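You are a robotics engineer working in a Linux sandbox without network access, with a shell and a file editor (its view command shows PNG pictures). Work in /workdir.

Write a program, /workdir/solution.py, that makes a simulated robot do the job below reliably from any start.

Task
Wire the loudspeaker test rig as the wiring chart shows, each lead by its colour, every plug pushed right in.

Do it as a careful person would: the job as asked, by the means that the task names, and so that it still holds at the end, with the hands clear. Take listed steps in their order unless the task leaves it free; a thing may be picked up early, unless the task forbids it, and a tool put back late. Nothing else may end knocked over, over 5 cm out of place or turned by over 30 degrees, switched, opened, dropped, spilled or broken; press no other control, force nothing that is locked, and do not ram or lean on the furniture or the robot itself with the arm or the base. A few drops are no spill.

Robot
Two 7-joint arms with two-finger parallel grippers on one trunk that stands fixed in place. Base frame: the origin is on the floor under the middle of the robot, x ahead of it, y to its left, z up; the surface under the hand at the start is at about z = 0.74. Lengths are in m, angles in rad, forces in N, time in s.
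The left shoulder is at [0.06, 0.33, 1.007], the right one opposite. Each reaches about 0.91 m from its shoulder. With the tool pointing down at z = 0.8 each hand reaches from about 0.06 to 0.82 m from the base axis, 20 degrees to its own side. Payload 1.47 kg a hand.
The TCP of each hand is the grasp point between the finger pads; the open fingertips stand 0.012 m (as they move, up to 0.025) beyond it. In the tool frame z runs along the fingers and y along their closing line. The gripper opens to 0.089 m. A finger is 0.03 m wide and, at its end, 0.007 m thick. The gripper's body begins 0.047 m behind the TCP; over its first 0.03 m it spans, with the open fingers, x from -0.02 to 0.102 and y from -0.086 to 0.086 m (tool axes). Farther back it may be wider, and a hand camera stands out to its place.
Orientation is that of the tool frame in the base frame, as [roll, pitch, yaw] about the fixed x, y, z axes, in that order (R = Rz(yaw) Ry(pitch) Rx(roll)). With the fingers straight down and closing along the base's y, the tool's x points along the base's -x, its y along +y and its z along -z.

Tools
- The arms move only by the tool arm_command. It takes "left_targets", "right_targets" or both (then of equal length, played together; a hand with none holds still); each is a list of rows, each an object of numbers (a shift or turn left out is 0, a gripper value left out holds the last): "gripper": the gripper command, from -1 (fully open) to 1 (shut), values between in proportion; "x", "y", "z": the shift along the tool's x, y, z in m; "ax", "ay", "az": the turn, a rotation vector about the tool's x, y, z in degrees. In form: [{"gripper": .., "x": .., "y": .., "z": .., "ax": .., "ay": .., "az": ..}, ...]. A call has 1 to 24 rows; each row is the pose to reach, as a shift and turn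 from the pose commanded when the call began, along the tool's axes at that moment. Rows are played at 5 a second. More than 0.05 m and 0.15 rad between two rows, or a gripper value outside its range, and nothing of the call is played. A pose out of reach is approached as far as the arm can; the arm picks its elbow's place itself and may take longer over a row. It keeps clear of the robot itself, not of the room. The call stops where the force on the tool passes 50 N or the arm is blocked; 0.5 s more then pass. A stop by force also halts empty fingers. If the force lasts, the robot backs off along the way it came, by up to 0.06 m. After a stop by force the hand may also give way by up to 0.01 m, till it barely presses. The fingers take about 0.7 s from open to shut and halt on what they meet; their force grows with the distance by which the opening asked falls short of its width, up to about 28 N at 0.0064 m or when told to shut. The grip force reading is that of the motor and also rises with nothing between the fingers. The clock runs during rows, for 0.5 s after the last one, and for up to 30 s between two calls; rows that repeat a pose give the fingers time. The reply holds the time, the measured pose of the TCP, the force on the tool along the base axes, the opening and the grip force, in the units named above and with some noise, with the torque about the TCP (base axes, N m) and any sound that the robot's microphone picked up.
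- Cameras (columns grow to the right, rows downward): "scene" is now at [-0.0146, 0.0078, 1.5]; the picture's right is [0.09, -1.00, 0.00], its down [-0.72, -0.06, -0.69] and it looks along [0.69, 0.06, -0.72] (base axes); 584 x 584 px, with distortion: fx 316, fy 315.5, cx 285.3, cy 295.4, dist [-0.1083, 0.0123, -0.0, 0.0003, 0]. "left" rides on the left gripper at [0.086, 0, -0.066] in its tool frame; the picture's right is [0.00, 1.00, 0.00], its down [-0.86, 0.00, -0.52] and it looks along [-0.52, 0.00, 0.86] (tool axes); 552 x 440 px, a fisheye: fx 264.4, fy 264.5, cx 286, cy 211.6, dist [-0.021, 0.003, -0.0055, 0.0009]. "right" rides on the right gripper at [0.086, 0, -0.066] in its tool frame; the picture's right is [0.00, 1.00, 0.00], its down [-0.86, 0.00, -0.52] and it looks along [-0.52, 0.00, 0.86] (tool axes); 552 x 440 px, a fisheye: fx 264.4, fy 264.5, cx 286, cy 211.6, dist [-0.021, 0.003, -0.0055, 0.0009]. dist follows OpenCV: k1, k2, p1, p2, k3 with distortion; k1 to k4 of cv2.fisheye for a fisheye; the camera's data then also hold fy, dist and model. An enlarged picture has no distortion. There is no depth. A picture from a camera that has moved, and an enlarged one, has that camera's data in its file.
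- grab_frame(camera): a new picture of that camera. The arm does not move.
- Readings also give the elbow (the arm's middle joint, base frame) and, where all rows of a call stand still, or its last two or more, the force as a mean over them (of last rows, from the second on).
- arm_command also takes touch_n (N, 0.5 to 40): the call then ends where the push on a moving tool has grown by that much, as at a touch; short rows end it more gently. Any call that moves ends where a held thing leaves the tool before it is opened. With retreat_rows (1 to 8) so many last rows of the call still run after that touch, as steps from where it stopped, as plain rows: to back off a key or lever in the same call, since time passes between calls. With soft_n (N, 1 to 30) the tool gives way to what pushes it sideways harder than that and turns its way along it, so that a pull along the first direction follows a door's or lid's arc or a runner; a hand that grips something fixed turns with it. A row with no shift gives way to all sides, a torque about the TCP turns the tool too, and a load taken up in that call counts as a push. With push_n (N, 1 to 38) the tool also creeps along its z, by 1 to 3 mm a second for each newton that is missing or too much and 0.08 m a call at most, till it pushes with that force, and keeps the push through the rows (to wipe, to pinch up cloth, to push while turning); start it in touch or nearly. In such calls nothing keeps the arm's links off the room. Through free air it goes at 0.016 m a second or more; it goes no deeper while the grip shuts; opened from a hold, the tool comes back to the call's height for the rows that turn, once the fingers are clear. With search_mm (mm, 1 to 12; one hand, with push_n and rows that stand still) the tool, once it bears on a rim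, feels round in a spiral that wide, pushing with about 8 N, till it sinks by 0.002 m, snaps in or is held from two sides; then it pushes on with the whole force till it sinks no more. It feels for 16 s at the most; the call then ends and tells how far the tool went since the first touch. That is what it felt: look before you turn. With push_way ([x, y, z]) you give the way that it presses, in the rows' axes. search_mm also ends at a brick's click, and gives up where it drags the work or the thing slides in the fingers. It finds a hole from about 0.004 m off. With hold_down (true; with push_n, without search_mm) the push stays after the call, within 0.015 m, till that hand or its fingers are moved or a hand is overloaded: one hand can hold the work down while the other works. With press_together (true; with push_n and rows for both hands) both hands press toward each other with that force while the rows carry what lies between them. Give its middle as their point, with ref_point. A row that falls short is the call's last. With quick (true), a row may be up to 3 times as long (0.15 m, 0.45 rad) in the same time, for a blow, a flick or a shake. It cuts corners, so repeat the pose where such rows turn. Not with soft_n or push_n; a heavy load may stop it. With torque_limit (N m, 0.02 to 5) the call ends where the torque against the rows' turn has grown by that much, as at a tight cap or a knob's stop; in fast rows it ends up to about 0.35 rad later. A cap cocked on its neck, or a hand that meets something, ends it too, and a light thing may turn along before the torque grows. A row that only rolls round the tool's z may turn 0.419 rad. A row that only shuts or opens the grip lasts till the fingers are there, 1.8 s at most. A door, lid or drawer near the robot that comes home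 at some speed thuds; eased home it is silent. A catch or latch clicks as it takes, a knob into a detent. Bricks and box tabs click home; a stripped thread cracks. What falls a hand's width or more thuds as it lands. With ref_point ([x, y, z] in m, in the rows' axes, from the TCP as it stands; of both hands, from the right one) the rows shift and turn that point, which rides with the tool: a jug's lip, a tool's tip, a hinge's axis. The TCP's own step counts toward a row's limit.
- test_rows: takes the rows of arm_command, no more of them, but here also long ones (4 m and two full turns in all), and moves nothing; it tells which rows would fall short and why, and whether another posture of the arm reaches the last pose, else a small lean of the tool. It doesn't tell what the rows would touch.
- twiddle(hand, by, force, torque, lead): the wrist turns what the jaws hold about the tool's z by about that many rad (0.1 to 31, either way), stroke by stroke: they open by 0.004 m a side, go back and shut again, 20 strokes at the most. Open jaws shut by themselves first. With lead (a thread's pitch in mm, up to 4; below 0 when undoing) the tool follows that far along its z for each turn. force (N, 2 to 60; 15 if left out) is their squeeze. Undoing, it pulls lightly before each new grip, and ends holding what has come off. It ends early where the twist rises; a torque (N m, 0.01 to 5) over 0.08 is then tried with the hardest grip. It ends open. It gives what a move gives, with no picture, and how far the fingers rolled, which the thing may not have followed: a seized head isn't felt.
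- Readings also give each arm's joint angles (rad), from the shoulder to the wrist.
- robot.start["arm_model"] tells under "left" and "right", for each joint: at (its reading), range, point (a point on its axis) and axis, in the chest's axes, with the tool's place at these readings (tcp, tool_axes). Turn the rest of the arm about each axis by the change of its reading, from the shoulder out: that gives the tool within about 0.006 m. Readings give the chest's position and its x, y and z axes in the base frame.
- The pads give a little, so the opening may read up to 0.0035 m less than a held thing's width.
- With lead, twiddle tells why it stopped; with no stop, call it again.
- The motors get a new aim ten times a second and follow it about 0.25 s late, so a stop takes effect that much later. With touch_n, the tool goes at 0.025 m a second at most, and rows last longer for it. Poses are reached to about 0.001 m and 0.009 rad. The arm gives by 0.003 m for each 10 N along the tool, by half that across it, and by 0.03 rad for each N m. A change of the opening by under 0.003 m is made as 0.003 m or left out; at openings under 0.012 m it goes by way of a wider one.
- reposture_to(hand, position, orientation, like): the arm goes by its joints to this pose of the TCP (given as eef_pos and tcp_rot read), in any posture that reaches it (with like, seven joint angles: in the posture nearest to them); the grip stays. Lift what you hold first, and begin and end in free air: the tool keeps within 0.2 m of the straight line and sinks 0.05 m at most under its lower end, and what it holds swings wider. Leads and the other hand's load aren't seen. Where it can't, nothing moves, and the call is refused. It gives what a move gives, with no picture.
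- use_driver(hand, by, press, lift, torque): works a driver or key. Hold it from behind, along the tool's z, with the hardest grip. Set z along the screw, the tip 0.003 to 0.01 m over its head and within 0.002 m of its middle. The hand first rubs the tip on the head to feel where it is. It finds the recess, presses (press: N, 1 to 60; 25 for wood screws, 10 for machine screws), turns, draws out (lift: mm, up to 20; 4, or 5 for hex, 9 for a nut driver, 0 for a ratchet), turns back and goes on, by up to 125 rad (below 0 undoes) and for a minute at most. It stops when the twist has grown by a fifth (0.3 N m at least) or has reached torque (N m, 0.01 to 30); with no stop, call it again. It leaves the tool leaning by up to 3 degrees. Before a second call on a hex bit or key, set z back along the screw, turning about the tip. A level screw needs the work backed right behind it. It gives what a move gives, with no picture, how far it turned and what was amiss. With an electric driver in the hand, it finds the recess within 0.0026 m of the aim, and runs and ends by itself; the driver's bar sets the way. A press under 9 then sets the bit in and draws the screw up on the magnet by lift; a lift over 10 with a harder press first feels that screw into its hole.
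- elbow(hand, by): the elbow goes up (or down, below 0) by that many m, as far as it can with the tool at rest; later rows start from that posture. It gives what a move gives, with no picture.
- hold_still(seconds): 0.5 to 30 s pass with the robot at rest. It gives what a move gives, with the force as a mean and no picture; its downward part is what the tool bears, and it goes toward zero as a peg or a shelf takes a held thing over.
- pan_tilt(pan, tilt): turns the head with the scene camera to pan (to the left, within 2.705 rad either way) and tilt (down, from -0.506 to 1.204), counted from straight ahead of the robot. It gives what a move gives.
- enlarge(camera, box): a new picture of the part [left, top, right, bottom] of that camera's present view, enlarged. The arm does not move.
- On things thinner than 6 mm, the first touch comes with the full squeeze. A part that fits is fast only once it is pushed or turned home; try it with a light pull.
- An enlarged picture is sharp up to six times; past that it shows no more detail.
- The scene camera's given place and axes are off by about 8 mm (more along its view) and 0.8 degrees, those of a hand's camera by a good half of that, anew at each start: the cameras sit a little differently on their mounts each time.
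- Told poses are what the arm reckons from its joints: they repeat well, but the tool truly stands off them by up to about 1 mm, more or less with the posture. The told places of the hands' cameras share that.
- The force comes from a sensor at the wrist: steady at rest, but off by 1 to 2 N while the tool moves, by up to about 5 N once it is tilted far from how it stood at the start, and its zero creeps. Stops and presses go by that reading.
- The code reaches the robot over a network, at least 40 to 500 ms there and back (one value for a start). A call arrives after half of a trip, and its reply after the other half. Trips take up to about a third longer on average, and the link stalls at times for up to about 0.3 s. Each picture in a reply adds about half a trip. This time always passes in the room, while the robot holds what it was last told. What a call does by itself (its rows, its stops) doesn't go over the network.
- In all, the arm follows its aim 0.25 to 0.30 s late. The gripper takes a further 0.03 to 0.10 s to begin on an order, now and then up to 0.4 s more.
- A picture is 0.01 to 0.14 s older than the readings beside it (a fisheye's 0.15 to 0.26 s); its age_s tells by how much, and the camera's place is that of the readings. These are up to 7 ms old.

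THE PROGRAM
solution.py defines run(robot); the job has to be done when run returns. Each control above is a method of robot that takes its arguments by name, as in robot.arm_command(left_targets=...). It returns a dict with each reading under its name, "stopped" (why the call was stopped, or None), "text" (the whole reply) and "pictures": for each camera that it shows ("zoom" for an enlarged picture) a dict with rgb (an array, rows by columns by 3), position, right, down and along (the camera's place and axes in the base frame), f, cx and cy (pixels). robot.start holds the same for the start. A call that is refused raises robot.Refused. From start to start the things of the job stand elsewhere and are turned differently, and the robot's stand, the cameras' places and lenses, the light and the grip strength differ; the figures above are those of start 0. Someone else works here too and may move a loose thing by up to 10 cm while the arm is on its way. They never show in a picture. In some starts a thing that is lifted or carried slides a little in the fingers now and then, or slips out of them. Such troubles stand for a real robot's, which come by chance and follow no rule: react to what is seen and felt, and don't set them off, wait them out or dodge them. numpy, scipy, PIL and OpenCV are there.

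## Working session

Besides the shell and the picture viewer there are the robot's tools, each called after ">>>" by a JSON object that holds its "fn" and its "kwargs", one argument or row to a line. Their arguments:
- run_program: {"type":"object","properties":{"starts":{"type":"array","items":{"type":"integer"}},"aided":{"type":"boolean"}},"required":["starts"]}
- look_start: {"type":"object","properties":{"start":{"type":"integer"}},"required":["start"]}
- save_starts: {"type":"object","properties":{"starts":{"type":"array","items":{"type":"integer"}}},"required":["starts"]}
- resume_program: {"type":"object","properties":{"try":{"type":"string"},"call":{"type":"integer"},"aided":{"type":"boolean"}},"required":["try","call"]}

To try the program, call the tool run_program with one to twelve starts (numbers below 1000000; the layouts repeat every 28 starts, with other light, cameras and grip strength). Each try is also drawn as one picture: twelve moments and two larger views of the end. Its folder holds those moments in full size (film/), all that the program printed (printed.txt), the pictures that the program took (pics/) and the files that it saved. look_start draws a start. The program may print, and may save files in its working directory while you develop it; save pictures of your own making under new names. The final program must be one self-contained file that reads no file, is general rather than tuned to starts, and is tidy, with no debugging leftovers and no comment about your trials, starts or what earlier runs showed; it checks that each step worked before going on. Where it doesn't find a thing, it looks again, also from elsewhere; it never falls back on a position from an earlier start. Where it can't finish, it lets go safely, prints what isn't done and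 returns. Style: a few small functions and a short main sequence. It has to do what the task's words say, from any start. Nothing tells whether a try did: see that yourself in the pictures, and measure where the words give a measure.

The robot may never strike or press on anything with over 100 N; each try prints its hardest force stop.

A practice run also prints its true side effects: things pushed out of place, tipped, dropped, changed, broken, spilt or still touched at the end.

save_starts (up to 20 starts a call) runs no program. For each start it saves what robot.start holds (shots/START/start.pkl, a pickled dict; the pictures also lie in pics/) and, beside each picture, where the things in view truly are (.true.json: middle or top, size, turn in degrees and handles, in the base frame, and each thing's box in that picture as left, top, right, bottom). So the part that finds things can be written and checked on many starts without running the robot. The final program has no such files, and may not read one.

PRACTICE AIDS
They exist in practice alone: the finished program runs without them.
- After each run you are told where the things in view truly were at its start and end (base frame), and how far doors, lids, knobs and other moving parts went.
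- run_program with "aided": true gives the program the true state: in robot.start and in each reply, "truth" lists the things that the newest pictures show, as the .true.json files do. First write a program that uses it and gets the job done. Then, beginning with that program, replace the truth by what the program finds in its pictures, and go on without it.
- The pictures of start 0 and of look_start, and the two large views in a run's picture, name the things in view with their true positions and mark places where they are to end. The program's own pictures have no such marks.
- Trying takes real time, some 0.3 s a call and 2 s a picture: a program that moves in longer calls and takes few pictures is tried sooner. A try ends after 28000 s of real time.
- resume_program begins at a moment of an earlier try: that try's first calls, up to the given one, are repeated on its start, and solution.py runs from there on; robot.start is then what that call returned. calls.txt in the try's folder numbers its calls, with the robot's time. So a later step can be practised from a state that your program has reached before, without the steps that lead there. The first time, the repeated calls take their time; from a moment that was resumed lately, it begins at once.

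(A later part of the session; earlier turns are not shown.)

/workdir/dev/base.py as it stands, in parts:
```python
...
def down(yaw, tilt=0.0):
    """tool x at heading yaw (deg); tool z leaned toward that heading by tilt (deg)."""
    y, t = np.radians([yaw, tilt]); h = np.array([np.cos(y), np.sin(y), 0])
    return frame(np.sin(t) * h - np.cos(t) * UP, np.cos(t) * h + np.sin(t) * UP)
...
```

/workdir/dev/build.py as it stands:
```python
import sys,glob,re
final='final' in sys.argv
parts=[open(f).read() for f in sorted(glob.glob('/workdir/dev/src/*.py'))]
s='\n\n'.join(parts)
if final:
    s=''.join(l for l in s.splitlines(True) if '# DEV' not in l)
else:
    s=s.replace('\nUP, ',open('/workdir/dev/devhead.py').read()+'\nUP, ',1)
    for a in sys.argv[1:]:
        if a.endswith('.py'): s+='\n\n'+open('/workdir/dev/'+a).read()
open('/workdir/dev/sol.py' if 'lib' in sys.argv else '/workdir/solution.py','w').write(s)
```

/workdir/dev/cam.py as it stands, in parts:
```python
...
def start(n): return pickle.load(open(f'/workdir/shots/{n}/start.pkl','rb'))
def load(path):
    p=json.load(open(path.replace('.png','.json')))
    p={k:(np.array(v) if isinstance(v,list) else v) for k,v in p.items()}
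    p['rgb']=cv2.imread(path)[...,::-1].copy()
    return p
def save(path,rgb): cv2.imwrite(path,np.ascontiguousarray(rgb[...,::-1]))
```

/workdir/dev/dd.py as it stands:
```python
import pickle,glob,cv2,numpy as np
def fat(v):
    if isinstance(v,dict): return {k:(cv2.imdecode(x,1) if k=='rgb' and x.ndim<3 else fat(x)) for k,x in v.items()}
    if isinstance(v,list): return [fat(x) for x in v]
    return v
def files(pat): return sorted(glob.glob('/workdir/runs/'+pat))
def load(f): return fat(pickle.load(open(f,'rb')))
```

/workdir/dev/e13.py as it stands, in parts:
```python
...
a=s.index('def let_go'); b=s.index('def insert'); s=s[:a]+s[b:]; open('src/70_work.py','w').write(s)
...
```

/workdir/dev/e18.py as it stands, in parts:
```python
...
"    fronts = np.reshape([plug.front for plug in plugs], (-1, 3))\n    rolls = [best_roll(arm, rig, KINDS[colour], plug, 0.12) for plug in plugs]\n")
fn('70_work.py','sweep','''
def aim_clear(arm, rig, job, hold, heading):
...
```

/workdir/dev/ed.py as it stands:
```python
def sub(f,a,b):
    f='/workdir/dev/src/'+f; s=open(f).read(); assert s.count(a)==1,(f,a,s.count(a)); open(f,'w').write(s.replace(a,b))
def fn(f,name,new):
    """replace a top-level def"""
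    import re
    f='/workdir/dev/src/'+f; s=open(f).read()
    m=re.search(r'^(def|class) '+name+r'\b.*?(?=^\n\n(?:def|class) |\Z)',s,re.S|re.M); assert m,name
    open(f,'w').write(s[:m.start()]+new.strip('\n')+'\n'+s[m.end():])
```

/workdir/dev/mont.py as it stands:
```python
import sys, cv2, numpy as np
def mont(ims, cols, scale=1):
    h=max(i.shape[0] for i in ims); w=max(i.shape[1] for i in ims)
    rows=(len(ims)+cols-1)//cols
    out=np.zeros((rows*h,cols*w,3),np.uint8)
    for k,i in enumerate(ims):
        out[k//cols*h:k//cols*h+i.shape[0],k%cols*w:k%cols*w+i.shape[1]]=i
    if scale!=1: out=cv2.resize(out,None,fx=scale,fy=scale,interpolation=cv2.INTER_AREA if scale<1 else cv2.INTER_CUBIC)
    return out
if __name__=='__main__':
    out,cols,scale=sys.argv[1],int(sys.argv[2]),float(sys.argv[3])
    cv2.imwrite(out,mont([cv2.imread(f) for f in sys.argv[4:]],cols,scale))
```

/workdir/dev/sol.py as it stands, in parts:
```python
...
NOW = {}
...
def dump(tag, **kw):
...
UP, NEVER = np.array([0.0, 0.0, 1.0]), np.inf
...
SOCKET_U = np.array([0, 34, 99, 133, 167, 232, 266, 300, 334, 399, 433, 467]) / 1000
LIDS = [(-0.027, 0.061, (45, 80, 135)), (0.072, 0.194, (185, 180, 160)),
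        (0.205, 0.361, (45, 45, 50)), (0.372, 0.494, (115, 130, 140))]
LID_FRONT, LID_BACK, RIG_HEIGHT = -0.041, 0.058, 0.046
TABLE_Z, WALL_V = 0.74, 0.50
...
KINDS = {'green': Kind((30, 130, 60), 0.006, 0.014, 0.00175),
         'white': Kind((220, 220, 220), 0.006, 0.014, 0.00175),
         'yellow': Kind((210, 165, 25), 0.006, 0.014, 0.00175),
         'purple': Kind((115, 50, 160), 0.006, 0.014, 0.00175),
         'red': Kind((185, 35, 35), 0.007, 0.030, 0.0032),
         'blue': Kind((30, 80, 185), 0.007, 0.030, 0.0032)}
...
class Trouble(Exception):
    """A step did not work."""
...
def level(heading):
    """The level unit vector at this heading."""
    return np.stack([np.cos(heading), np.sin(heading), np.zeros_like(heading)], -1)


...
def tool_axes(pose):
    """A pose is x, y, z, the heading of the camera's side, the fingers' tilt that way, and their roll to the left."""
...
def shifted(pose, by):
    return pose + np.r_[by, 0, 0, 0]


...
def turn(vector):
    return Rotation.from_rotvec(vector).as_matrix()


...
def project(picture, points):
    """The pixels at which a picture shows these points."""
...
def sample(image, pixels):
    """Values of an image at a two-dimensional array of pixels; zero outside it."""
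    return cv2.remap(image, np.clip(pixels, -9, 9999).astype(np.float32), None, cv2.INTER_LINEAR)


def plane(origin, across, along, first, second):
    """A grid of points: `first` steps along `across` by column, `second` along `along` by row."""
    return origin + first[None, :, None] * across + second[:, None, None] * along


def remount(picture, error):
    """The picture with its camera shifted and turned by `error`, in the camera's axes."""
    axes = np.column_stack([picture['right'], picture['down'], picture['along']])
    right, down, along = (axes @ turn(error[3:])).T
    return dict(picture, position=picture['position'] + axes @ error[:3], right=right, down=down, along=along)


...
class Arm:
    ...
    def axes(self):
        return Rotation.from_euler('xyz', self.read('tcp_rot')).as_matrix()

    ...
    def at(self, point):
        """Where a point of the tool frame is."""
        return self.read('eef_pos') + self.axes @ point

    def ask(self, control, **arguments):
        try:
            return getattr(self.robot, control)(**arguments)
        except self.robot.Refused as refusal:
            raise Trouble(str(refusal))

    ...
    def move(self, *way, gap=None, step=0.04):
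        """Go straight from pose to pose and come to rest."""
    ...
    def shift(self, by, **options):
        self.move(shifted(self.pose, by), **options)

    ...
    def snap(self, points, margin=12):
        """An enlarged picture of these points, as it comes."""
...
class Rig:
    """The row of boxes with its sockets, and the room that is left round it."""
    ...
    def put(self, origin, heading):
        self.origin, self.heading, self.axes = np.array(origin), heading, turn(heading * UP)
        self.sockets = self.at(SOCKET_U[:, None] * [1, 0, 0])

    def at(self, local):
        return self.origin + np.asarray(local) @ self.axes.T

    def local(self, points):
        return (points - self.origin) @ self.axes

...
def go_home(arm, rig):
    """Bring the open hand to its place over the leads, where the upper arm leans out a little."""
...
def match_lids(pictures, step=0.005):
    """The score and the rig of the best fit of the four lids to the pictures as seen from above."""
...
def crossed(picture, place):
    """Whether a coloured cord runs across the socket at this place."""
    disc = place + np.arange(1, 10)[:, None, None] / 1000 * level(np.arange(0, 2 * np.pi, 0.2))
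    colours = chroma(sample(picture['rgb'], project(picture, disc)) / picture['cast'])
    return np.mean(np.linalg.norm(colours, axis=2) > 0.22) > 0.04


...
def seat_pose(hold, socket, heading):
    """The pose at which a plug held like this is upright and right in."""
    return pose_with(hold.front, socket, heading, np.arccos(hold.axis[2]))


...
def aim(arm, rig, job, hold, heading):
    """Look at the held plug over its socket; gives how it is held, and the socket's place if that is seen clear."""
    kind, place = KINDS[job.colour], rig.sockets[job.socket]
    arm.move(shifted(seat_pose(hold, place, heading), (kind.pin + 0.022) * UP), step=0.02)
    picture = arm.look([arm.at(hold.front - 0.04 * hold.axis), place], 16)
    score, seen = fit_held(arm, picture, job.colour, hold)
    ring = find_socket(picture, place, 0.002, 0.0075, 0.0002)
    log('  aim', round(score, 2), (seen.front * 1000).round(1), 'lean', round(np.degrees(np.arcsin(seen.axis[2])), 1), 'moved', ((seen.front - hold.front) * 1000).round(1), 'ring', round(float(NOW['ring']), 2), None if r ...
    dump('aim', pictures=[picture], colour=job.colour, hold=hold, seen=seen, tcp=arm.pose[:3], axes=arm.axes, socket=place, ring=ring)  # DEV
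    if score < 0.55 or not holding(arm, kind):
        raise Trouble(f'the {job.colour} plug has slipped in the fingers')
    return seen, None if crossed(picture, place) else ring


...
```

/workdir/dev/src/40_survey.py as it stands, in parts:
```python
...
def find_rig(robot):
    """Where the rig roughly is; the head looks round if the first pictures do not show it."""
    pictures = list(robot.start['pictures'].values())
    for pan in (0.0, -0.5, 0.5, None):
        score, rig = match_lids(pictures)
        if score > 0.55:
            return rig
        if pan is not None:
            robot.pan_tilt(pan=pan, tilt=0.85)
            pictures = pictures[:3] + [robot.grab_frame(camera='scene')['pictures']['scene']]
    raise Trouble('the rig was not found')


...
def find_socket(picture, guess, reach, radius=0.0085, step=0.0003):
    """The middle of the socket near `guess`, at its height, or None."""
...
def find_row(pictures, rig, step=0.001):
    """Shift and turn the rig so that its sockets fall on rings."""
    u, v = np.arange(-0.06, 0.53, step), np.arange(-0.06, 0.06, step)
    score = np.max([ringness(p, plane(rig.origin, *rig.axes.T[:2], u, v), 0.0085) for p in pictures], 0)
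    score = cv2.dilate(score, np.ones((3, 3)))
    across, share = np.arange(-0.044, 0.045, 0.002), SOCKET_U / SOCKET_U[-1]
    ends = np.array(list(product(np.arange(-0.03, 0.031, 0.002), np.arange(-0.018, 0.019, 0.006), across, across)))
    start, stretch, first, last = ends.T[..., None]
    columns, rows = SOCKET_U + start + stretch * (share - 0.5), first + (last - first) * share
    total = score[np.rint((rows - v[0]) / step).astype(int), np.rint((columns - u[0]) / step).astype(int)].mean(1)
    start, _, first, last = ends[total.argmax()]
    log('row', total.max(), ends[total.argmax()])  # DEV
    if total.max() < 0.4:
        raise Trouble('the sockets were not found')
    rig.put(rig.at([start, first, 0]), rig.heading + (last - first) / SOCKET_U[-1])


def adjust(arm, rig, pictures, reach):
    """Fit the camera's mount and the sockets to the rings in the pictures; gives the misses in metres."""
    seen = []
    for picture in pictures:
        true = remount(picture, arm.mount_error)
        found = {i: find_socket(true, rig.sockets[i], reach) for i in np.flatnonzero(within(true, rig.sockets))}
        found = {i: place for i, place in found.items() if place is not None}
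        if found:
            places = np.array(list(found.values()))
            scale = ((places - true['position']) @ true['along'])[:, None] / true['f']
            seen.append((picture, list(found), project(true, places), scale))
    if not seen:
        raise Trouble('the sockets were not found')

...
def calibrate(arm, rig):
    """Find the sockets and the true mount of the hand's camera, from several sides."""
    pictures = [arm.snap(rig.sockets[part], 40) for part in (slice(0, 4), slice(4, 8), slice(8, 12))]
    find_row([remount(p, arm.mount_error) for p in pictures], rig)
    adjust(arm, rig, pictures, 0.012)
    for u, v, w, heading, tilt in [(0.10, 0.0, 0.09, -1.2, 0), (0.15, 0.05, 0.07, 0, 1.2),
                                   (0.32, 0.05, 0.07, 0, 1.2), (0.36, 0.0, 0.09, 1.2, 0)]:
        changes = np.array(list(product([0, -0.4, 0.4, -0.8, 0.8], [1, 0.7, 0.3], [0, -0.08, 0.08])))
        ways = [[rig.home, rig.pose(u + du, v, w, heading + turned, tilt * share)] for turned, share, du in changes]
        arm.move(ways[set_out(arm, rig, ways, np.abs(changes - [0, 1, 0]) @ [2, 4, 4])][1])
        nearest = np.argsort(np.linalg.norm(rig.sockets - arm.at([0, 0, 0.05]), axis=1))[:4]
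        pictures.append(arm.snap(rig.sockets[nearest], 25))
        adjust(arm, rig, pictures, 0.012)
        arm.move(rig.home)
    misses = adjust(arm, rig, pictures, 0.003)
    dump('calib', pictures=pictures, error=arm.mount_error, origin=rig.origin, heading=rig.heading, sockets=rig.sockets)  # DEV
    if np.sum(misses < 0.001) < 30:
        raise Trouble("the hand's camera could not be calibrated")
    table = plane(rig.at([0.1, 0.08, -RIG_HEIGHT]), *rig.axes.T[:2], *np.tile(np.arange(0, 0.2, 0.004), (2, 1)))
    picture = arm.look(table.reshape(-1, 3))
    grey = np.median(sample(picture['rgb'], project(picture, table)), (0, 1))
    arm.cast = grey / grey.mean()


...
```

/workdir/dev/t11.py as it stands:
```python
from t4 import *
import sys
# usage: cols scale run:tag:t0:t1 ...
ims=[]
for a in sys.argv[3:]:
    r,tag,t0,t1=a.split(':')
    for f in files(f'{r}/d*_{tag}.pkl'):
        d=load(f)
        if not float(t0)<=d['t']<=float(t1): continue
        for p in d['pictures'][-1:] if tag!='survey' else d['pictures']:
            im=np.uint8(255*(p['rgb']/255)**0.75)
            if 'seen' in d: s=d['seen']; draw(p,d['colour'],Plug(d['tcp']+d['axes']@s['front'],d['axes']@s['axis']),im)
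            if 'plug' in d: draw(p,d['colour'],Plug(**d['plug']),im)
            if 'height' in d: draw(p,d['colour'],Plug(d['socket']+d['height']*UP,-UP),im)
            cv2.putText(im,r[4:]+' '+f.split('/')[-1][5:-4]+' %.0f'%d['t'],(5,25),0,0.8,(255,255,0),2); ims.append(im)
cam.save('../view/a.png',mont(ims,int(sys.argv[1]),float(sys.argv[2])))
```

View /workdir/view/b.png

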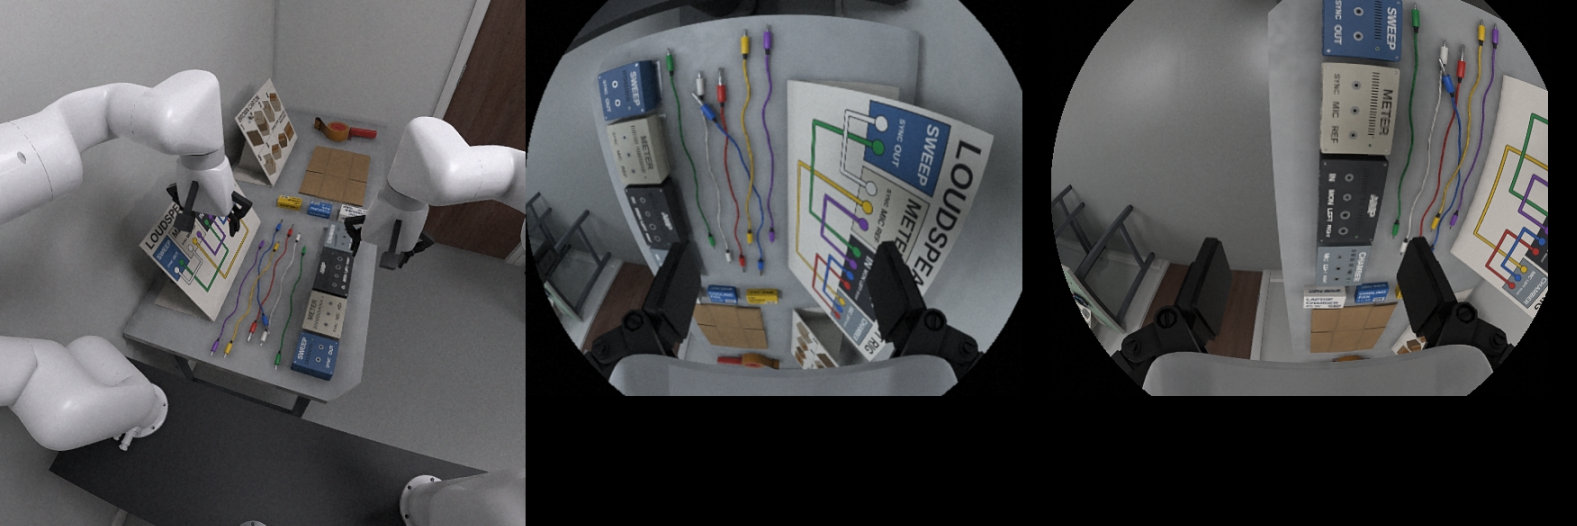

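View /workdir/view/a.png

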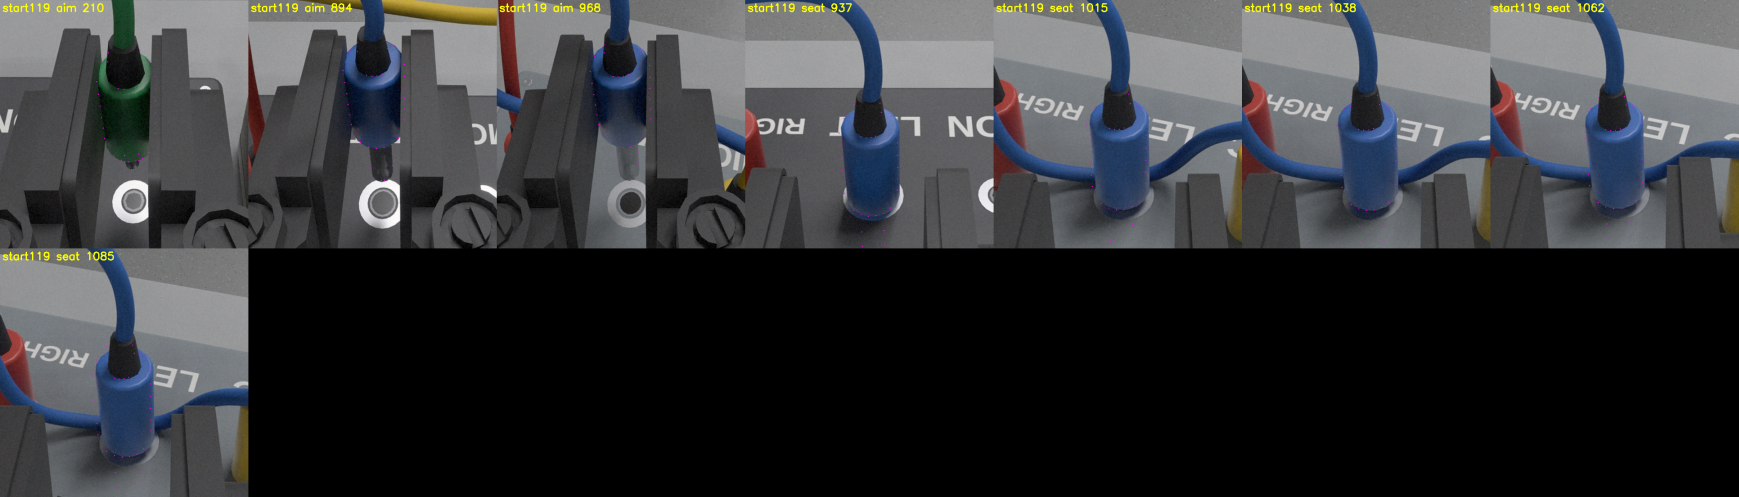

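```bash
cd /workdir/dev; cat t_rig.py; cat t4.py | head -40; ls ../shots | wc -l; ls ../runs | grep -c start
```

```text
import time,pickle,sys
from sol import *
import cam
from mont import mont
ims=[];out={}
for n in range(28):
    s=cam.start(n); t=time.time()
    sc,rig=match_lids(list(s['pictures'].values()))
    print(n,round(sc,2),rig.origin,np.degrees(rig.heading).round(),round(time.time()-t,1), 'L',rig.local(np.array(s['left_eef_pos'])).round(2),'R',rig.local(np.array(s['right_eef_pos'])).round(2), np.array(s['left_joint angles']).round(1), np.array(s['left_elbow']).round(2))
    out[n]=(rig.origin,rig.heading)
    p=s['pictures']['right']
    g=plane(rig.origin,rig.axes[:,0],rig.axes[:,1],np.arange(-.06,.53,.0015),np.arange(.09,-.07,-.0015))
    im=sample(p['rgb'],project(p,g))
    for u in SOCKET_U: cv2.circle(im,(int((u+.06)/.0015),60),1,(255,0,0),-1)
    ims.append(im)
cam.save('/workdir/view/a.png',mont(ims,4))
pickle.dump(out,open('rigs.pkl','wb'))
from dd import *
from sol import *
import cam,time
from mont import mont
def truth(things,col):
    T=[t for t in things if t['name'].startswith(col)]
    if not T: return []
    ends=np.array([t for t in T if 'lead' in t['name']][0]['corners']); out=[]
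    for t in T:
        if 'plug' in t['name']:
            c=np.array(t['centre']); e=ends[np.argmin(np.linalg.norm(ends-c,axis=1))]; a=unit(c-e); L=t['size'][2]
            out.append(Plug(c+a*(0.038-L/2),a))
    return out
def cast_of(p,rig):
    g=plane(rig.at([0,0.1,-0.046]),*rig.axes.T[:2],np.arange(0,.4,.005),np.arange(0,.15,.005))
    c=np.median(sample(p['rgb'],project(p,g)).reshape(-1,3),0); return c/c.mean()
def draw(p,col,pl,im):
    pts,nr,parts=outline(KINDS[col],pl.front[None],pl.axis[None],p['position'])
    for u in project(p,pts[0]): cv2.circle(im,tuple(np.rint(u*16).astype(int).tolist()),14,(255,0,255),-1,shift=4)
if __name__=='__main__':
  ims=[]
  for n in (0,1,8,12,15,20):
    d=load(files(f'010_start{n}/d*home.pkl')[0]); rig=Rig(d['origin'],d['heading']); cast=cast_of(d['pictures'][3],rig)
    P=[dict(p,cast=cast) for p in d['pictures'][:3]]
    print('start',n)
    for col in KINDS:
        t=time.time(); F=peaks(*spot_plugs(P,col,rig.at([0.235,0.17,-0.039]),rig.axes,(0.62,0.26)),0.15); T=truth(d['things'],col)
        print(' ',col.ljust(6),' '.join('%.2f(%s)'%(s,'%.0f'%(min(np.linalg.norm(p.front-q.front) for q in T)*1000) if T else '?') for s,p in F),end=' |')
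        for f in files(f'010_start{n}/d*close.pkl'):
            C=[dict(p,cast=cast) for p in load(f)['pictures']]
            for s,pl in F[:2]:
                if C and all(within(p,pl.front,40) and within(p,pl.front-0.038*pl.axis,20) for p in C):
                    sc,q=fit_plug(C,col,pl); tr=min(T,key=lambda t:np.linalg.norm(t.front-q.front)) if T else q
                    print(' %.2f'%sc,((q.front-tr.front)*1000).round(1),'z%.1f'%(q.front[2]*1000-740),'dip%.0f'%np.degrees(-q.axis[2]),end='')
                    im=C[1]['rgb'].copy(); draw(C[1],col,q,im); u=project(C[1],q.front-0.012*q.axis); ims.append(cv2.getRectSubPix(im,(160,260),tuple(u)))
        print()
  cam.save('../view/a.png',mont(ims,10))
40
105
```

>>> {"fn": "save_starts", "kwargs": {
  "starts": [120,119]
}}

```text
shots/120: start.pkl, pics/000_scene.true.json, pics/000_right.true.json, pics/000_left.true.json
shots/119: start.pkl, pics/000_scene.true.json, pics/000_right.true.json, pics/000_left.true.json
```

>>> {"fn": "save_starts", "kwargs": {
  "starts": [200,201,202,203,204,205,206,207,208,209,210,211,212,213,214,215,216,217,218,219]
}}

```text
shots/200: start.pkl, pics/000_scene.true.json, pics/000_right.true.json, pics/000_left.true.json
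shots/201: start.pkl, pics/000_scene.true.json, pics/000_right.true.json, pics/000_left.true.json
shots/202: start.pkl, pics/000_scene.true.json, pics/000_right.true.json, pics/000_left.true.json
shots/203: start.pkl, pics/000_scene.true.json, pics/000_right.true.json, pics/000_left.true.json
shots/204: start.pkl, pics/000_scene.true.json, pics/000_right.true.json, pics/000_left.true.json
shots/205: start.pkl, pics/000_scene.true.json, pics/000_right.true.json, pics/000_left.true.json
shots/206: start.pkl, pics/000_scene.true.json, pics/000_right.true.json, pics/000_left.true.json
shots/207: start.pkl, pics/000_scene.true.json, pics/000_right.true.json, pics/000_left.true.json
shots/208: start.pkl, pics/000_scene.true.json, pics/000_right.true.json, pics/000_left.true.json
shots/209: start.pkl, pics/000_scene.true.json, pics/000_right.true.json, pics/000_left.true.json
shots/210: start.pkl, pics/000_scene.true.json, pics/000_right.true.json, pics/000_left.true.json
shots/211: start.pkl, pics/000_scene.true.json, pics/000_right.true.json, pics/000_left.true.json
shots/212: start.pkl, pics/000_scene.true.json, pics/000_right.true.json, pics/000_left.true.json
shots/213: start.pkl, pics/000_scene.true.json, pics/000_right.true.json, pics/000_left.true.json
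shots/214: start.pkl, pics/000_scene.true.json, pics/000_right.true.json, pics/000_left.true.json
shots/215: start.pkl, pics/000_scene.true.json, pics/000_right.true.json, pics/000_left.true.json
shots/216: start.pkl, pics/000_scene.true.json, pics/000_right.true.json, pics/000_left.true.json
shots/217: start.pkl, pics/000_scene.true.json, pics/000_right.true.json, pics/000_left.true.json
shots/218: start.pkl, pics/000_scene.true.json, pics/000_right.true.json, pics/000_left.true.json
shots/219: start.pkl, pics/000_scene.true.json, pics/000_right.true.json, pics/000_left.true.json
```

```bash
cd /workdir/dev; cat cam.py | head -30; cat > t32.py <<'EOF'
from sol import *
import cam,pickle
ORG=pickle.load(open('org.pkl','rb'))
s=cam.start(120); P=list(s['pictures'].values()); print(list(s['pictures']))
sc,rig=match_lids(P); print(sc,rig.origin,np.degrees(rig.heading),ORG[120%28])
ims=[]
for r in rig,Rig(ORG[8],0.):
  for p in P:
    g=plane(r.origin,r.axes[:,0],r.axes[:,1],np.arange(-.045,.51,.001),np.arange(.08,-.06,-.001))
    ims.append(sample(p['rgb'],project(p,g)))
from mont import mont
cam.save('../view/a.png',mont(ims,3))
EOF
python3 t32.py
```

```text
import numpy as np, cv2, pickle, json
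def project(p, P):
    P=np.asarray(P,float)
    d=P-np.asarray(p['position'])
    x=d@np.asarray(p['right']); y=d@np.asarray(p['down']); z=d@np.asarray(p['along'])
    m=p.get('model'); k=p.get('dist')
    if m=='fisheye':
        r=np.hypot(x,y)+1e-12; th=np.arctan2(r,z); t2=th*th
        td=th*(1+t2*(k[0]+t2*(k[1]+t2*(k[2]+t2*k[3]))))
        u,v=x/r*td,y/r*td
    else:
        z=np.maximum(z,1e-6)
        u,v=x/z,y/z
        if m=='radial':
            r2=u*u+v*v; s=1+r2*(k[0]+r2*(k[1]+r2*k[4]))
            u,v=u*s+2*k[2]*u*v+k[3]*(r2+2*u*u), v*s+k[2]*(r2+2*v*v)+2*k[3]*u*v
    return np.stack([p['cx']+p['f']*u,p['cy']+p.get('fy',p['f'])*v],-1)
def ortho(p,z,x0,x1,y0,y1,res):
    xs=np.arange(x1,x0,-res); ys=np.arange(y1,y0,-res)
    X,Y=np.meshgrid(xs,ys,indexing='ij')
    uv=project(p,np.stack([X,Y,np.full_like(X,z)],-1)).astype(np.float32)
    return cv2.remap(np.ascontiguousarray(p['rgb']),uv[...,0],uv[...,1],cv2.INTER_CUBIC)
def start(n): return pickle.load(open(f'/workdir/shots/{n}/start.pkl','rb'))
def load(path):
    p=json.load(open(path.replace('.png','.json')))
    p={k:(np.array(v) if isinstance(v,list) else v) for k,v in p.items()}
    p['rgb']=cv2.imread(path)[...,::-1].copy()
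    return p
def save(path,rgb): cv2.imwrite(path,np.ascontiguousarray(rgb[...,::-1]))
['scene', 'right', 'left']
0.7393997 [ 0.2876 -0.0369  0.786 ] 8.0 [ 0.296 -0.033  0.786]
```

View /workdir/view/a.png

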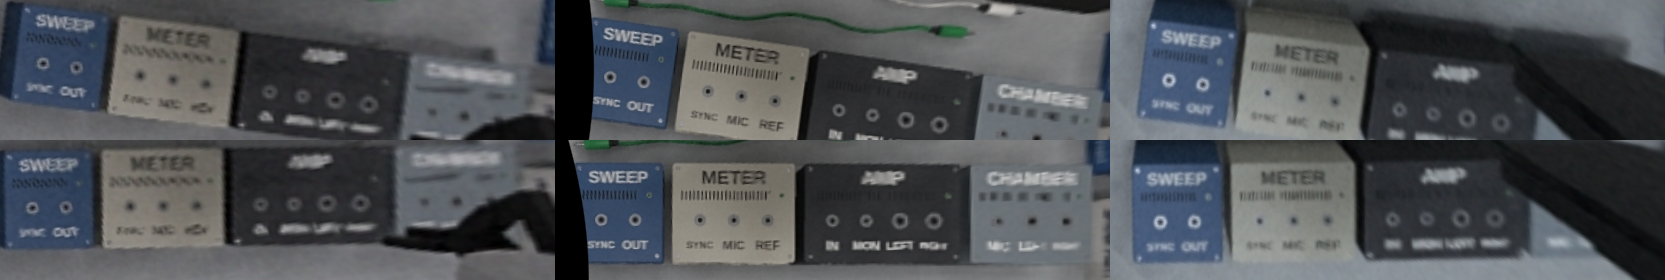

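```bash
cd /workdir/dev; cat > t33.py <<'EOF'
from sol import *
import cam,pickle,glob,sys,os,time
ORG=pickle.load(open('org.pkl','rb'))
def starts():
    S={}
    for d in glob.glob('../shots/*'):
        n=int(d.split('/')[-1]); S[n]=list(cam.start(n)['pictures'].values())
    for d in glob.glob('../runs/*_start*'):
        n=int(d.split('start')[1])
        if n not in S and os.path.exists(d+'/pics/000_scene.png') and int(d.split('/')[-1][:3]) in (*range(0,24),48):
            S[n]=[cam.load(f'{d}/pics/000_{c}.png') for c in ('scene','right','left')]
    return S
def err(n,rig):
    t=Rig(ORG[n%28],np.radians(-45) if n%28 in(0,18) else 0.)
    return np.abs(t.local(rig.sockets[[0,-1]])-t.local(t.sockets[[0,-1]]))[:,:2].max(0)*1000
def match2(pictures, step=0.005, sig=3, lg=False):
    u, v = np.meshgrid(np.arange(-0.045, 0.51, step), np.arange(-0.06, 0.08, step))
    pattern = np.full(u.shape + (3,), 135, np.float32)
    for first, last, rgb in LIDS:
        pattern[(u > first) & (u < last) & (v > LID_FRONT) & (v < LID_BACK)] = rgb
    def edges(image):
        vivid = image @ np.float32(2 * np.eye(3) - 0.5)
        return np.tanh((cv2.GaussianBlur(vivid,(0,0),0.8) - cv2.GaussianBlur(vivid, (0, 0), sig))/lg)
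    middle, span = np.array([0.55, 0, TABLE_Z + RIG_HEIGHT]), np.arange(-0.65, 0.65, step)
    best = -1, None
    for heading in np.radians(np.arange(-90, 90, 2.0)):
        axes = turn(heading * UP)
        grid = plane(middle, axes[:, 0], axes[:, 1], span, span)
        scores = [cv2.matchTemplate(edges(sample(p['rgb'], project(p, grid))), edges(pattern), cv2.TM_CCOEFF_NORMED)
                  for p in pictures]
        score = np.sum(np.clip(scores, 0, 1) ** 2, 0)
        if score.max() > best[0]:
            corner = grid[np.unravel_index(score.argmax(), score.shape)]
            best = score.max(), Rig(corner - axes @ [u[0, 0], v[0, 0], 0], heading)
    return best
if __name__=='__main__':
    S=starts(); f=eval(sys.argv[1]); R=[]
    for n in sorted(S):
        sc,rig=f(S[n]); R.append((n,sc,*err(n,rig)))
    R=np.array(R); print(sys.argv[1],len(R),'score pct',np.percentile(R[:,1],[0,5,50]).round(2),'u',np.percentile(R[:,2],[50,90,100]).round(),'v',np.percentile(R[:,3],[50,90,100]).round())
    print(R[np.argsort(-R[:,2:].max(1))[:6]].round(2).tolist())
EOF
export OMP_NUM_THREADS=1; (python3 t33.py match_lids > o1.txt 2>&1 & python3 t33.py 'lambda p:match2(p,sig=5,lg=20)' > o2.txt 2>&1; wait); cat o1.txt o2.txt
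```

```text
match_lids 91 score pct [0.63 0.83 1.09] u [ 3.  6. 16.] v [ 3. 15. 61.]
[[120.0, 0.74, 12.97, 61.11], [8.0, 0.87, 0.67, 32.82], [74.0, 1.16, 1.48, 28.89], [56.0, 1.29, 7.31, 27.66], [37.0, 0.96, 1.0, 23.0], [211.0, 0.94, 1.76, 17.0]]
lambda p:match2(p,sig=5,lg=20) 91 score pct [0.25 0.33 0.49] u [ 3.  6. 11.] v [ 3. 15. 29.]
[[74.0, 0.34, 6.48, 28.8], [56.0, 0.44, 2.31, 27.92], [9.0, 0.46, 2.49, 21.03], [20.0, 0.31, 2.46, 19.29], [28.0, 0.44, 1.79, 17.93], [214.0, 0.46, 3.94, 17.37]]
```

```bash
cd /workdir/dev; cat > t34.py <<'EOF'
from t33 import *
def maps(pictures,n,edges,step=0.005):
    u, v = np.meshgrid(np.arange(-0.045, 0.51, step), np.arange(-0.06, 0.08, step))
    pattern = np.full(u.shape + (3,), 135, np.float32)
    for first, last, rgb in LIDS:
        pattern[(u > first) & (u < last) & (v > LID_FRONT) & (v < LID_BACK)] = rgb
    middle, span = np.array([0.55, 0, TABLE_Z + RIG_HEIGHT]), np.arange(-0.65, 0.65, step)
    t=Rig(ORG[n%28],np.radians(-45) if n%28 in(0,18) else 0.)
    best=np.zeros((len(edges),2))
    for heading in np.radians(np.arange(-90, 90, 2.0)):
        axes = turn(heading * UP)
        grid = plane(middle, axes[:, 0], axes[:, 1], span, span)
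        V=[sample(p['rgb'], project(p, grid)) for p in pictures]
        for k,e in enumerate(edges):
            score = np.sum(np.clip([cv2.matchTemplate(e(x), e(pattern), cv2.TM_CCOEFF_NORMED) for x in V], 0, 1) ** 2, 0)
            o=grid[:score.shape[0],:score.shape[1]]-axes @ [u[0, 0], v[0, 0], 0]
            off=np.maximum(np.linalg.norm(o-t.origin,axis=2),np.linalg.norm(o+axes[:,0]*.467-t.sockets[-1],axis=2))
            best[k]=np.maximum(best[k],[(score*(off<.03)).max(),(score*(off>.06)).max()])
    return best
M=np.float32(2*np.eye(3)-.5)
def band(sig,lg): return lambda im: np.tanh((cv2.GaussianBlur(im@M,(0,0),0.8)-cv2.GaussianBlur(im@M,(0,0),sig))/lg)
E=[lambda im:im@M,band(5,20),band(8,30),band(3,15)]
S=starts(); N=sorted(S)[int(sys.argv[1])::4]
R=np.array([maps(S[n],n,E) for n in N]); pickle.dump((N,R),open(f'm{sys.argv[1]}.pkl','wb'))
EOF
export OMP_NUM_THREADS=1; (python3 t34.py 0 > o1.txt 2>&1 & python3 t34.py 1 > o2.txt 2>&1; wait); cat o1.txt o2.txt; python3 -c "
import pickle,numpy as np
R=np.concatenate([pickle.load(open(f'm{k}.pkl','rb'))[1] for k in (0,1)])
for k in range(4): print(k,'true',np.percentile(R[:,k,0],[0,10,50]).round(2),'false',np.percentile(R[:,k,1],[50,90,100]).round(2),'ratio',np.sort(R[:,k,0]/R[:,k,1])[:5].round(2))
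"
```

```text
0 true [0.63 0.87 1.08] false [0.85 1.03 1.3 ] ratio [1.05 1.08 1.1  1.1  1.11]
1 true [0.25 0.35 0.46] false [0.26 0.32 0.35] ratio [1.41 1.46 1.48 1.49 1.56]
2 true [0.4  0.56 0.71] false [0.45 0.52 0.61] ratio [1.33 1.35 1.37 1.39 1.39]
3 true [0.17 0.21 0.29] false [0.14 0.19 0.2 ] ratio [1.37 1.53 1.64 1.64 1.68]
```

```bash
cd /workdir/dev; cat > e19.py <<'EOF'
from ed import *
fn('40_survey.py','match_lids','''
def edges(image):
    """An image's changes of colour and brightness, with strong ones toned down."""
    vivid = image @ np.float32(2 * np.eye(3) - 0.5)
    return np.tanh((cv2.GaussianBlur(vivid, (0, 0), 0.8) - cv2.GaussianBlur(vivid, (0, 0), 5)) / 20)


def match_lids(pictures, step=0.005):
    """The score and the rig of the best fit of the four lids to the pictures as seen from above."""
    u, v = np.meshgrid(np.arange(-0.045, 0.51, step), np.arange(-0.06, 0.08, step))
    pattern = np.full(u.shape + (3,), 135, np.float32)
    for first, last, rgb in LIDS:
        pattern[(u > first) & (u < last) & (v > LID_FRONT) & (v < LID_BACK)] = rgb
    middle, span = np.array([0.55, 0, TABLE_Z + RIG_HEIGHT]), np.arange(-0.65, 0.65, step)
    best = -1, None
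    for heading in np.radians(np.arange(-90, 90, 2.0)):
        axes = turn(heading * UP)
        grid = plane(middle, axes[:, 0], axes[:, 1], span, span)
        views = [edges(sample(picture['rgb'], project(picture, grid))) for picture in pictures]
        scores = [cv2.matchTemplate(view, edges(pattern), cv2.TM_CCOEFF_NORMED) for view in views]
        score = np.sum(np.clip(scores, 0, 1) ** 2, 0)
        if score.max() > best[0]:
            corner = grid[np.unravel_index(score.argmax(), score.shape)]
            best = score.max(), Rig(corner - axes @ [u[0, 0], v[0, 0], 0], heading)
    return best
''')
sub('40_survey.py',"if score > 0.55:\n            return rig","if score > 0.2:\n            return rig")
sub('40_survey.py','''"""Shift and turn the rig so that its sockets fall on rings."""''','''"""Shift and turn the rig so that its sockets fall on rings; tells whether they do."""''')
sub('40_survey.py','''    if total.max() < 0.4:
        raise Trouble('the sockets were not found')
    rig.put(rig.at([start, first, 0]), rig.heading + (last - first) / SOCKET_U[-1])
''','''    rig.put(rig.at([start, first, 0]), rig.heading + (last - first) / SOCKET_U[-1])
    return total.max() > 0.4


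def find_sockets(arm, rig):
    """Pictures that show the row of sockets; where they do not, the lids are looked for anew from further out."""
    for aside in 0.06, 0.12, 0.09:
        pictures = [arm.snap(rig.sockets[part], 40) for part in (slice(0, 4), slice(4, 8), slice(8, 12))]
        if find_row(pictures, rig):
            return pictures
        arm.shift(0.05 * UP - aside * rig.axes[:, 1])
        _, seen = match_lids([arm.ask('grab_frame', camera=name)['pictures'][name] for name in ('scene', arm.side)])
        rig.put(seen.origin, seen.heading)
        go_home(arm, rig)
    raise Trouble('the sockets were not found')
''')
sub('40_survey.py','''    pictures = [arm.snap(rig.sockets[part], 40) for part in (slice(0, 4), slice(4, 8), slice(8, 12))]
    find_row([remount(p, arm.mount_error) for p in pictures], rig)
    adjust''','''    pictures = find_sockets(arm, rig)
    adjust''')
EOF
python3 e19.py; python3 build.py lib; cat dd.py; cat > t35.py <<'EOF'
from t4 import *
import sys,pickle
R=[]
for f in files('0[2-4]*/d*_aim.pkl')[int(sys.argv[1])::2]:
    d=load(f); p=d['pictures'][-1]; k=KINDS[d['colour']]; row=[]
    for r in (0.0075,k.radius-0.0005,k.radius-0.001,k.radius-0.0016):
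        g=find_socket(p,d['socket'],0.002,r,0.0002); row.append([NOW['ring'],*((g-d['socket'])[:2]*1000 if g is not None else (np.nan,np.nan))])
    R.append((f,d['colour'],crossed(p,d['socket']),np.array(row)))
pickle.dump(R,open(f'm{sys.argv[1]}.pkl','wb'))
EOF
export OMP_NUM_THREADS=1; (python3 t35.py 0 > o1.txt 2>&1 & python3 t35.py 1 > o2.txt 2>&1; wait); cat o1.txt o2.txt; cat > t36.py <<'EOF'
import pickle,numpy as np
R=sum((pickle.load(open(f'm{k}.pkl','rb')) for k in (0,1)),[])
A=np.array([r[3] for r in R]); X=np.array([r[2] for r in R]); big=np.array([r[1] in('red','blue') for r in R])
print(len(R),X.sum())
for b in 0,1:
  for k in range(4):
    m=~X&(big==b); print(b,k,'clear',np.percentile(A[m,k,0],[0,1,3,10,50]).round(2),'n<.55',(A[m,k,0]<.55).sum(),'crossed',np.sort(A[X&(big==b),k,0]).round(2)[-6:],'diff',np.nanpercentile(np.linalg.norm(A[m,k,1:]-A[m,0,1:],axis=1),[50,95,100]).round(2),'off',np.nanpercentile(np.linalg.norm(A[m,k,1:],axis=1),[50,95,100]).round(2))
for i in np.argsort(A[:,2,0]+X*9)[:10]: print(R[i][0][-30:],R[i][1],A[i,:,0].round(2))
EOF
python3 t36.py
```

```text
import pickle,glob,cv2,numpy as np
def fat(v):
    if isinstance(v,dict): return {k:(cv2.imdecode(x,1) if k=='rgb' and x.ndim<3 else fat(x)) for k,x in v.items()}
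    if isinstance(v,list): return [fat(x) for x in v]
    return v
def files(pat): return sorted(glob.glob('/workdir/runs/'+pat))
def load(f): return fat(pickle.load(open(f,'rb')))
481 29
0 0 clear [0.26 0.33 0.36 0.49 0.9 ] n<.55 34 crossed [0.44 0.5  0.54 0.55 0.56 0.68] diff [0. 0. 0.] off [0.42 1.25 1.68]
0 1 clear [0.21 0.25 0.28 0.41 0.92] n<.55 34 crossed [0.39 0.41 0.43 0.43 0.57 0.81] diff [0.04 0.14 0.43] off [0.41 1.24 1.79]
0 2 clear [0.18 0.22 0.22 0.5  0.92] n<.55 32 crossed [0.41 0.5  0.51 0.52 0.71 0.89] diff [0.05 0.19 0.48] off [0.41 1.24 1.64]
0 3 clear [0.16 0.18 0.21 0.63 0.9 ] n<.55 29 crossed [0.42 0.6  0.61 0.63 0.86 0.94] diff [0.05 0.21 0.57] off [0.41 1.23 1.64]
1 0 clear [0.46 0.49 0.55 0.69 0.85] n<.55 5 crossed [0.51 0.51 0.54 0.61 0.61 0.8 ] diff [0. 0. 0.] off [0.48 1.23 1.38]
1 1 clear [0.53 0.57 0.69 0.81 0.92] n<.55 1 crossed [0.58 0.58 0.58 0.71 0.72 0.89] diff [0.04 0.16 0.48] off [0.48 1.25 1.48]
1 2 clear [0.59 0.61 0.76 0.86 0.93] n<.55 0 crossed [0.61 0.64 0.64 0.76 0.77 0.92] diff [0.06 0.16 0.66] off [0.49 1.26 1.9 ]
1 3 clear [0.55 0.58 0.69 0.76 0.9 ] n<.55 1 crossed [0.64 0.72 0.73 0.8  0.82 0.84] diff [0.06 0.16 0.82] off [0.49 1.26 1.9 ]
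runs/048_start119/d023_aim.pkl white [0.34 0.24 0.18 0.28]
runs/048_start119/d007_aim.pkl green [0.39 0.21 0.2  0.24]
runs/048_start119/d025_aim.pkl white [0.35 0.25 0.22 0.22]
runs/048_start119/d039_aim.pkl yellow [0.36 0.27 0.22 0.18]
runs/048_start119/d065_aim.pkl purple [0.36 0.28 0.22 0.2 ]
runs/048_start119/d018_aim.pkl white [0.39 0.27 0.22 0.17]
runs/048_start119/d026_aim.pkl white [0.39 0.29 0.22 0.16]
runs/048_start119/d064_aim.pkl purple [0.35 0.28 0.22 0.21]
runs/048_start119/d040_aim.pkl yellow [0.38 0.28 0.22 0.2 ]
runs/048_start119/d063_aim.pkl purple [0.39 0.28 0.22 0.23]
```

```bash
cd /workdir/dev; grep "adjust\|STATE" ../runs/048_start119/log.txt | cut -c1-250; cat > t37.py <<'EOF'
from t4 import *
import sys
ims=[]
for n in sys.argv[1:]:
    d=load(files(n+'_aim.pkl')[0]); p=d['pictures'][-1]; s=np.arange(-.016,.016,.0001)
    im=sample(np.uint8(255*(p['rgb']/255)**0.75),project(p,plane(d['socket'],-np.eye(3)[0],np.eye(3)[1],s,s)))
    cv2.circle(im,(160,160),75,(255,0,255),1); cv2.circle(im,(160,160),2,(255,0,255),-1); ims.append(im)
cam.save('../view/a.png',mont(ims,5))
EOF
python3 t37.py 048_start119/d0{23,07,39,65,18}
```

```text
[16.2 #7 c6] adjust [5, 7, 5] [ 0.  -0.2  0.4  0.   0.6  0.3] [ 0.3034 -0.0347  0.7862 -0.0012] [0.0546 0.118  0.2207]
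[24.0 #10 c7] adjust [5, 7, 5, 4] [ 7.   0.5  0.7 -2.   1.  -0.3] [ 0.2965 -0.0337  0.7862 -0.0004] [0.0489 0.1052 0.2235]
[33.9 #14 c9] adjust [5, 7, 5, 4, 4] [ 6.8  0.5  1.7 -0.8  1.7 -1.3] [ 0.2967 -0.0338  0.7854  0.0008] [0.0461 0.12   0.2211]
[42.3 #17 c10] adjust [5, 7, 5, 4, 4, 4] [ 6.6  0.3  1.7 -1.   2.3 -0.8] [ 0.2966 -0.0339  0.7853  0.0009] [0.0692 0.2445 0.4576]
[50.7 #20 c12] adjust [5, 7, 5, 4, 4, 4, 4] [ 7.2 -0.4  0.9 -7.3  2.7 -2.5] [ 0.2962 -0.0334  0.7856  0.0026] [0.1168 0.5414 0.8752]
[56.4 #21 c13] adjust [5, 7, 5, 4, 4, 4, 4] [ 7.3 -0.4  0.9 -7.3  2.7 -2.5] [ 0.2962 -0.0334  0.7856  0.0026] [0.1193 0.5385 0.8819]
[64.1 #25 c14] {'green': [1, 5], 'white': [0, 2], 'yellow': [3, 9], 'purple': [4, 6], 'red': [8, 11], 'blue': [7, 10]} STATE left [0.007257252427370613, -0.00038852740102208924, 0.0009244168814185369, -0.0073237371294075275, 0.0027200972439471085, -0
```

View /workdir/view/a.png

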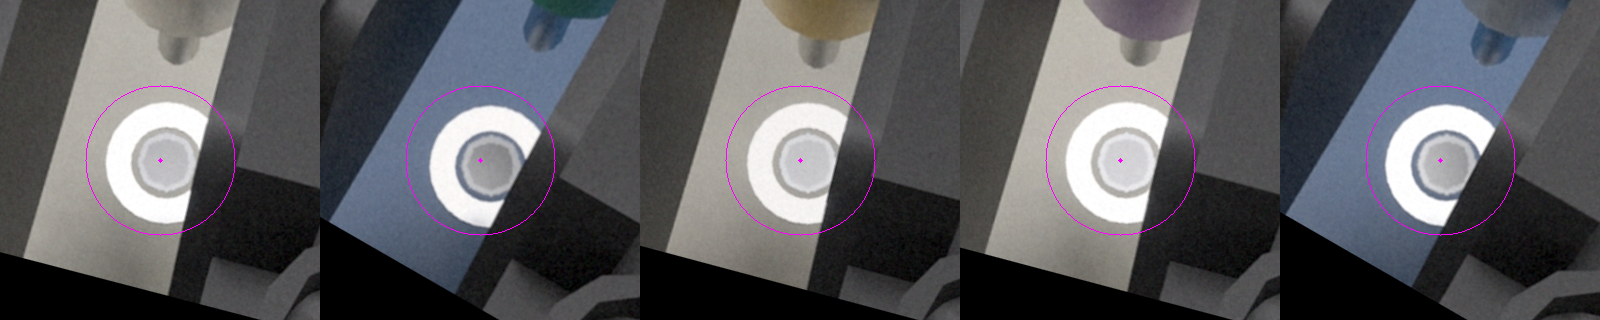

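```bash
cd /workdir/dev; cat > e20.py <<'EOF'
from ed import *
sub('70_work.py','''    arm.move(shifted(seat_pose(hold, place, heading), (kind.pin + 0.022) * UP), step=0.02)
''','''    aside = 0.5 * arm.mount_error[0] * level(heading - np.pi / 2)  # so that the camera sees it between the fingers
    arm.move(shifted(seat_pose(hold, place, heading), (kind.pin + 0.022) * UP + aside), step=0.02)
''')
sub('70_work.py',"ring = find_socket(picture, place, 0.002, 0.0075, 0.0002)\n    log","ring = find_socket(picture, place, 0.002, 0.006, 0.0002)\n    log")
EOF
python3 e20.py; python3 -c "
from sol import *
p=np.array([0,0,0,0.3,1.3,0]); print(tool_axes(p)[:,1], level(np.array(0.3-np.pi/2)))"; python3 t11.py 3 0.9 048_start119:end:1320:2000 048_start119:survey:930:960  048_start119:locate:930:970 048_start119:aim:960:970; grep -h ">> blue" ../runs/048*/log.txt | cut -c1-120; grep -A1 -h ">> blue" ../runs/048*/log.txt >/dev/null
```

```text
[ 0.2955 -0.9553 -0.    ] [ 0.2955 -0.9553  0.    ]
[697.1 #443 c106] >> blue [ 99. 245.] socket 7   tow [-120.    0.  140.] trail [310. 255.]
[791.9 #510 c112] >> blue [307. 241.] socket 10 REV  tow [  0.   0. 100.] trail 
[526.0 #337 c70] >> blue [ 59. 241.] socket 7   tow [0. 0. 0.] trail [441. 224.]
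[594.1 #385 c75] >> blue [418. 217.] socket 10   tow [  0.   0. 100.] trail 
[869.9 #494 c87] >> blue [ 43. 239.] socket 7   tow [40.  0.  0.] trail [440. 225.]
[942.7 #542 c91] >> blue [476. 229.] socket 10  roll0.09 tow [ 0.  0. 50.] trail 
[550.7 #386 c78] >> blue [ 45. 237.] socket 7   tow [-40.   0.   0.] trail [407. 237.]
[627.6 #446 c82] >> blue [384. 218.] socket 10   tow [ 0.  0. 50.] trail 
[550.8 #382 c77] >> blue [ 75. 237.] socket 7   tow [-40.   0.   0.] trail [429. 231.]
[613.2 #429 c82] >> blue [404. 215.] socket 10  roll0.03 tow [ 0.  0. 50.] trail 
[567.9 #390 c76] >> blue [-23. 255.] socket 7   tow [0. 0. 0.] trail [379. 242.]
[633.5 #441 c80] >> blue [370. 226.] socket 10   tow [  0.   0. 100.] trail 
[688.2 #406 c76] >> blue [ 43. 239.] socket 7   tow [0. 0. 0.] trail [437. 226.]
[773.0 #465 c81] >> blue [414. 217.] socket 10   tow [  0.   0. 100.] trail 
[621.4 #371 c101] >> blue [ 45. 237.] socket 7   tow [-40.   0.  80.] trail [378. 237.]
[685.5 #415 c105] >> blue [384. 232.] socket 10   tow [  0.   0. 100.] trail 
[564.0 #403 c78] >> blue [ 43. 239.] socket 7   tow [0. 0. 0.] trail [437. 226.]
[625.8 #451 c83] >> blue [414. 215.] socket 10   tow [  0.   0. 100.] trail 
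[658.2 #399 c78] >> blue [ 75. 243.] socket 7   tow [0. 0. 0.] trail [450. 218.]
[732.6 #448 c82] >> blue [426. 211.] socket 10  roll0.03 tow [ 0.  0. 50.] trail 
[487.6 #350 c72] >> blue [ 45. 237.] socket 7   tow [-40.   0.   0.] trail [407. 237.]
[548.8 #399 c77] >> blue [396. 227.] socket 10   tow [  0.   0. 100.] trail 
```

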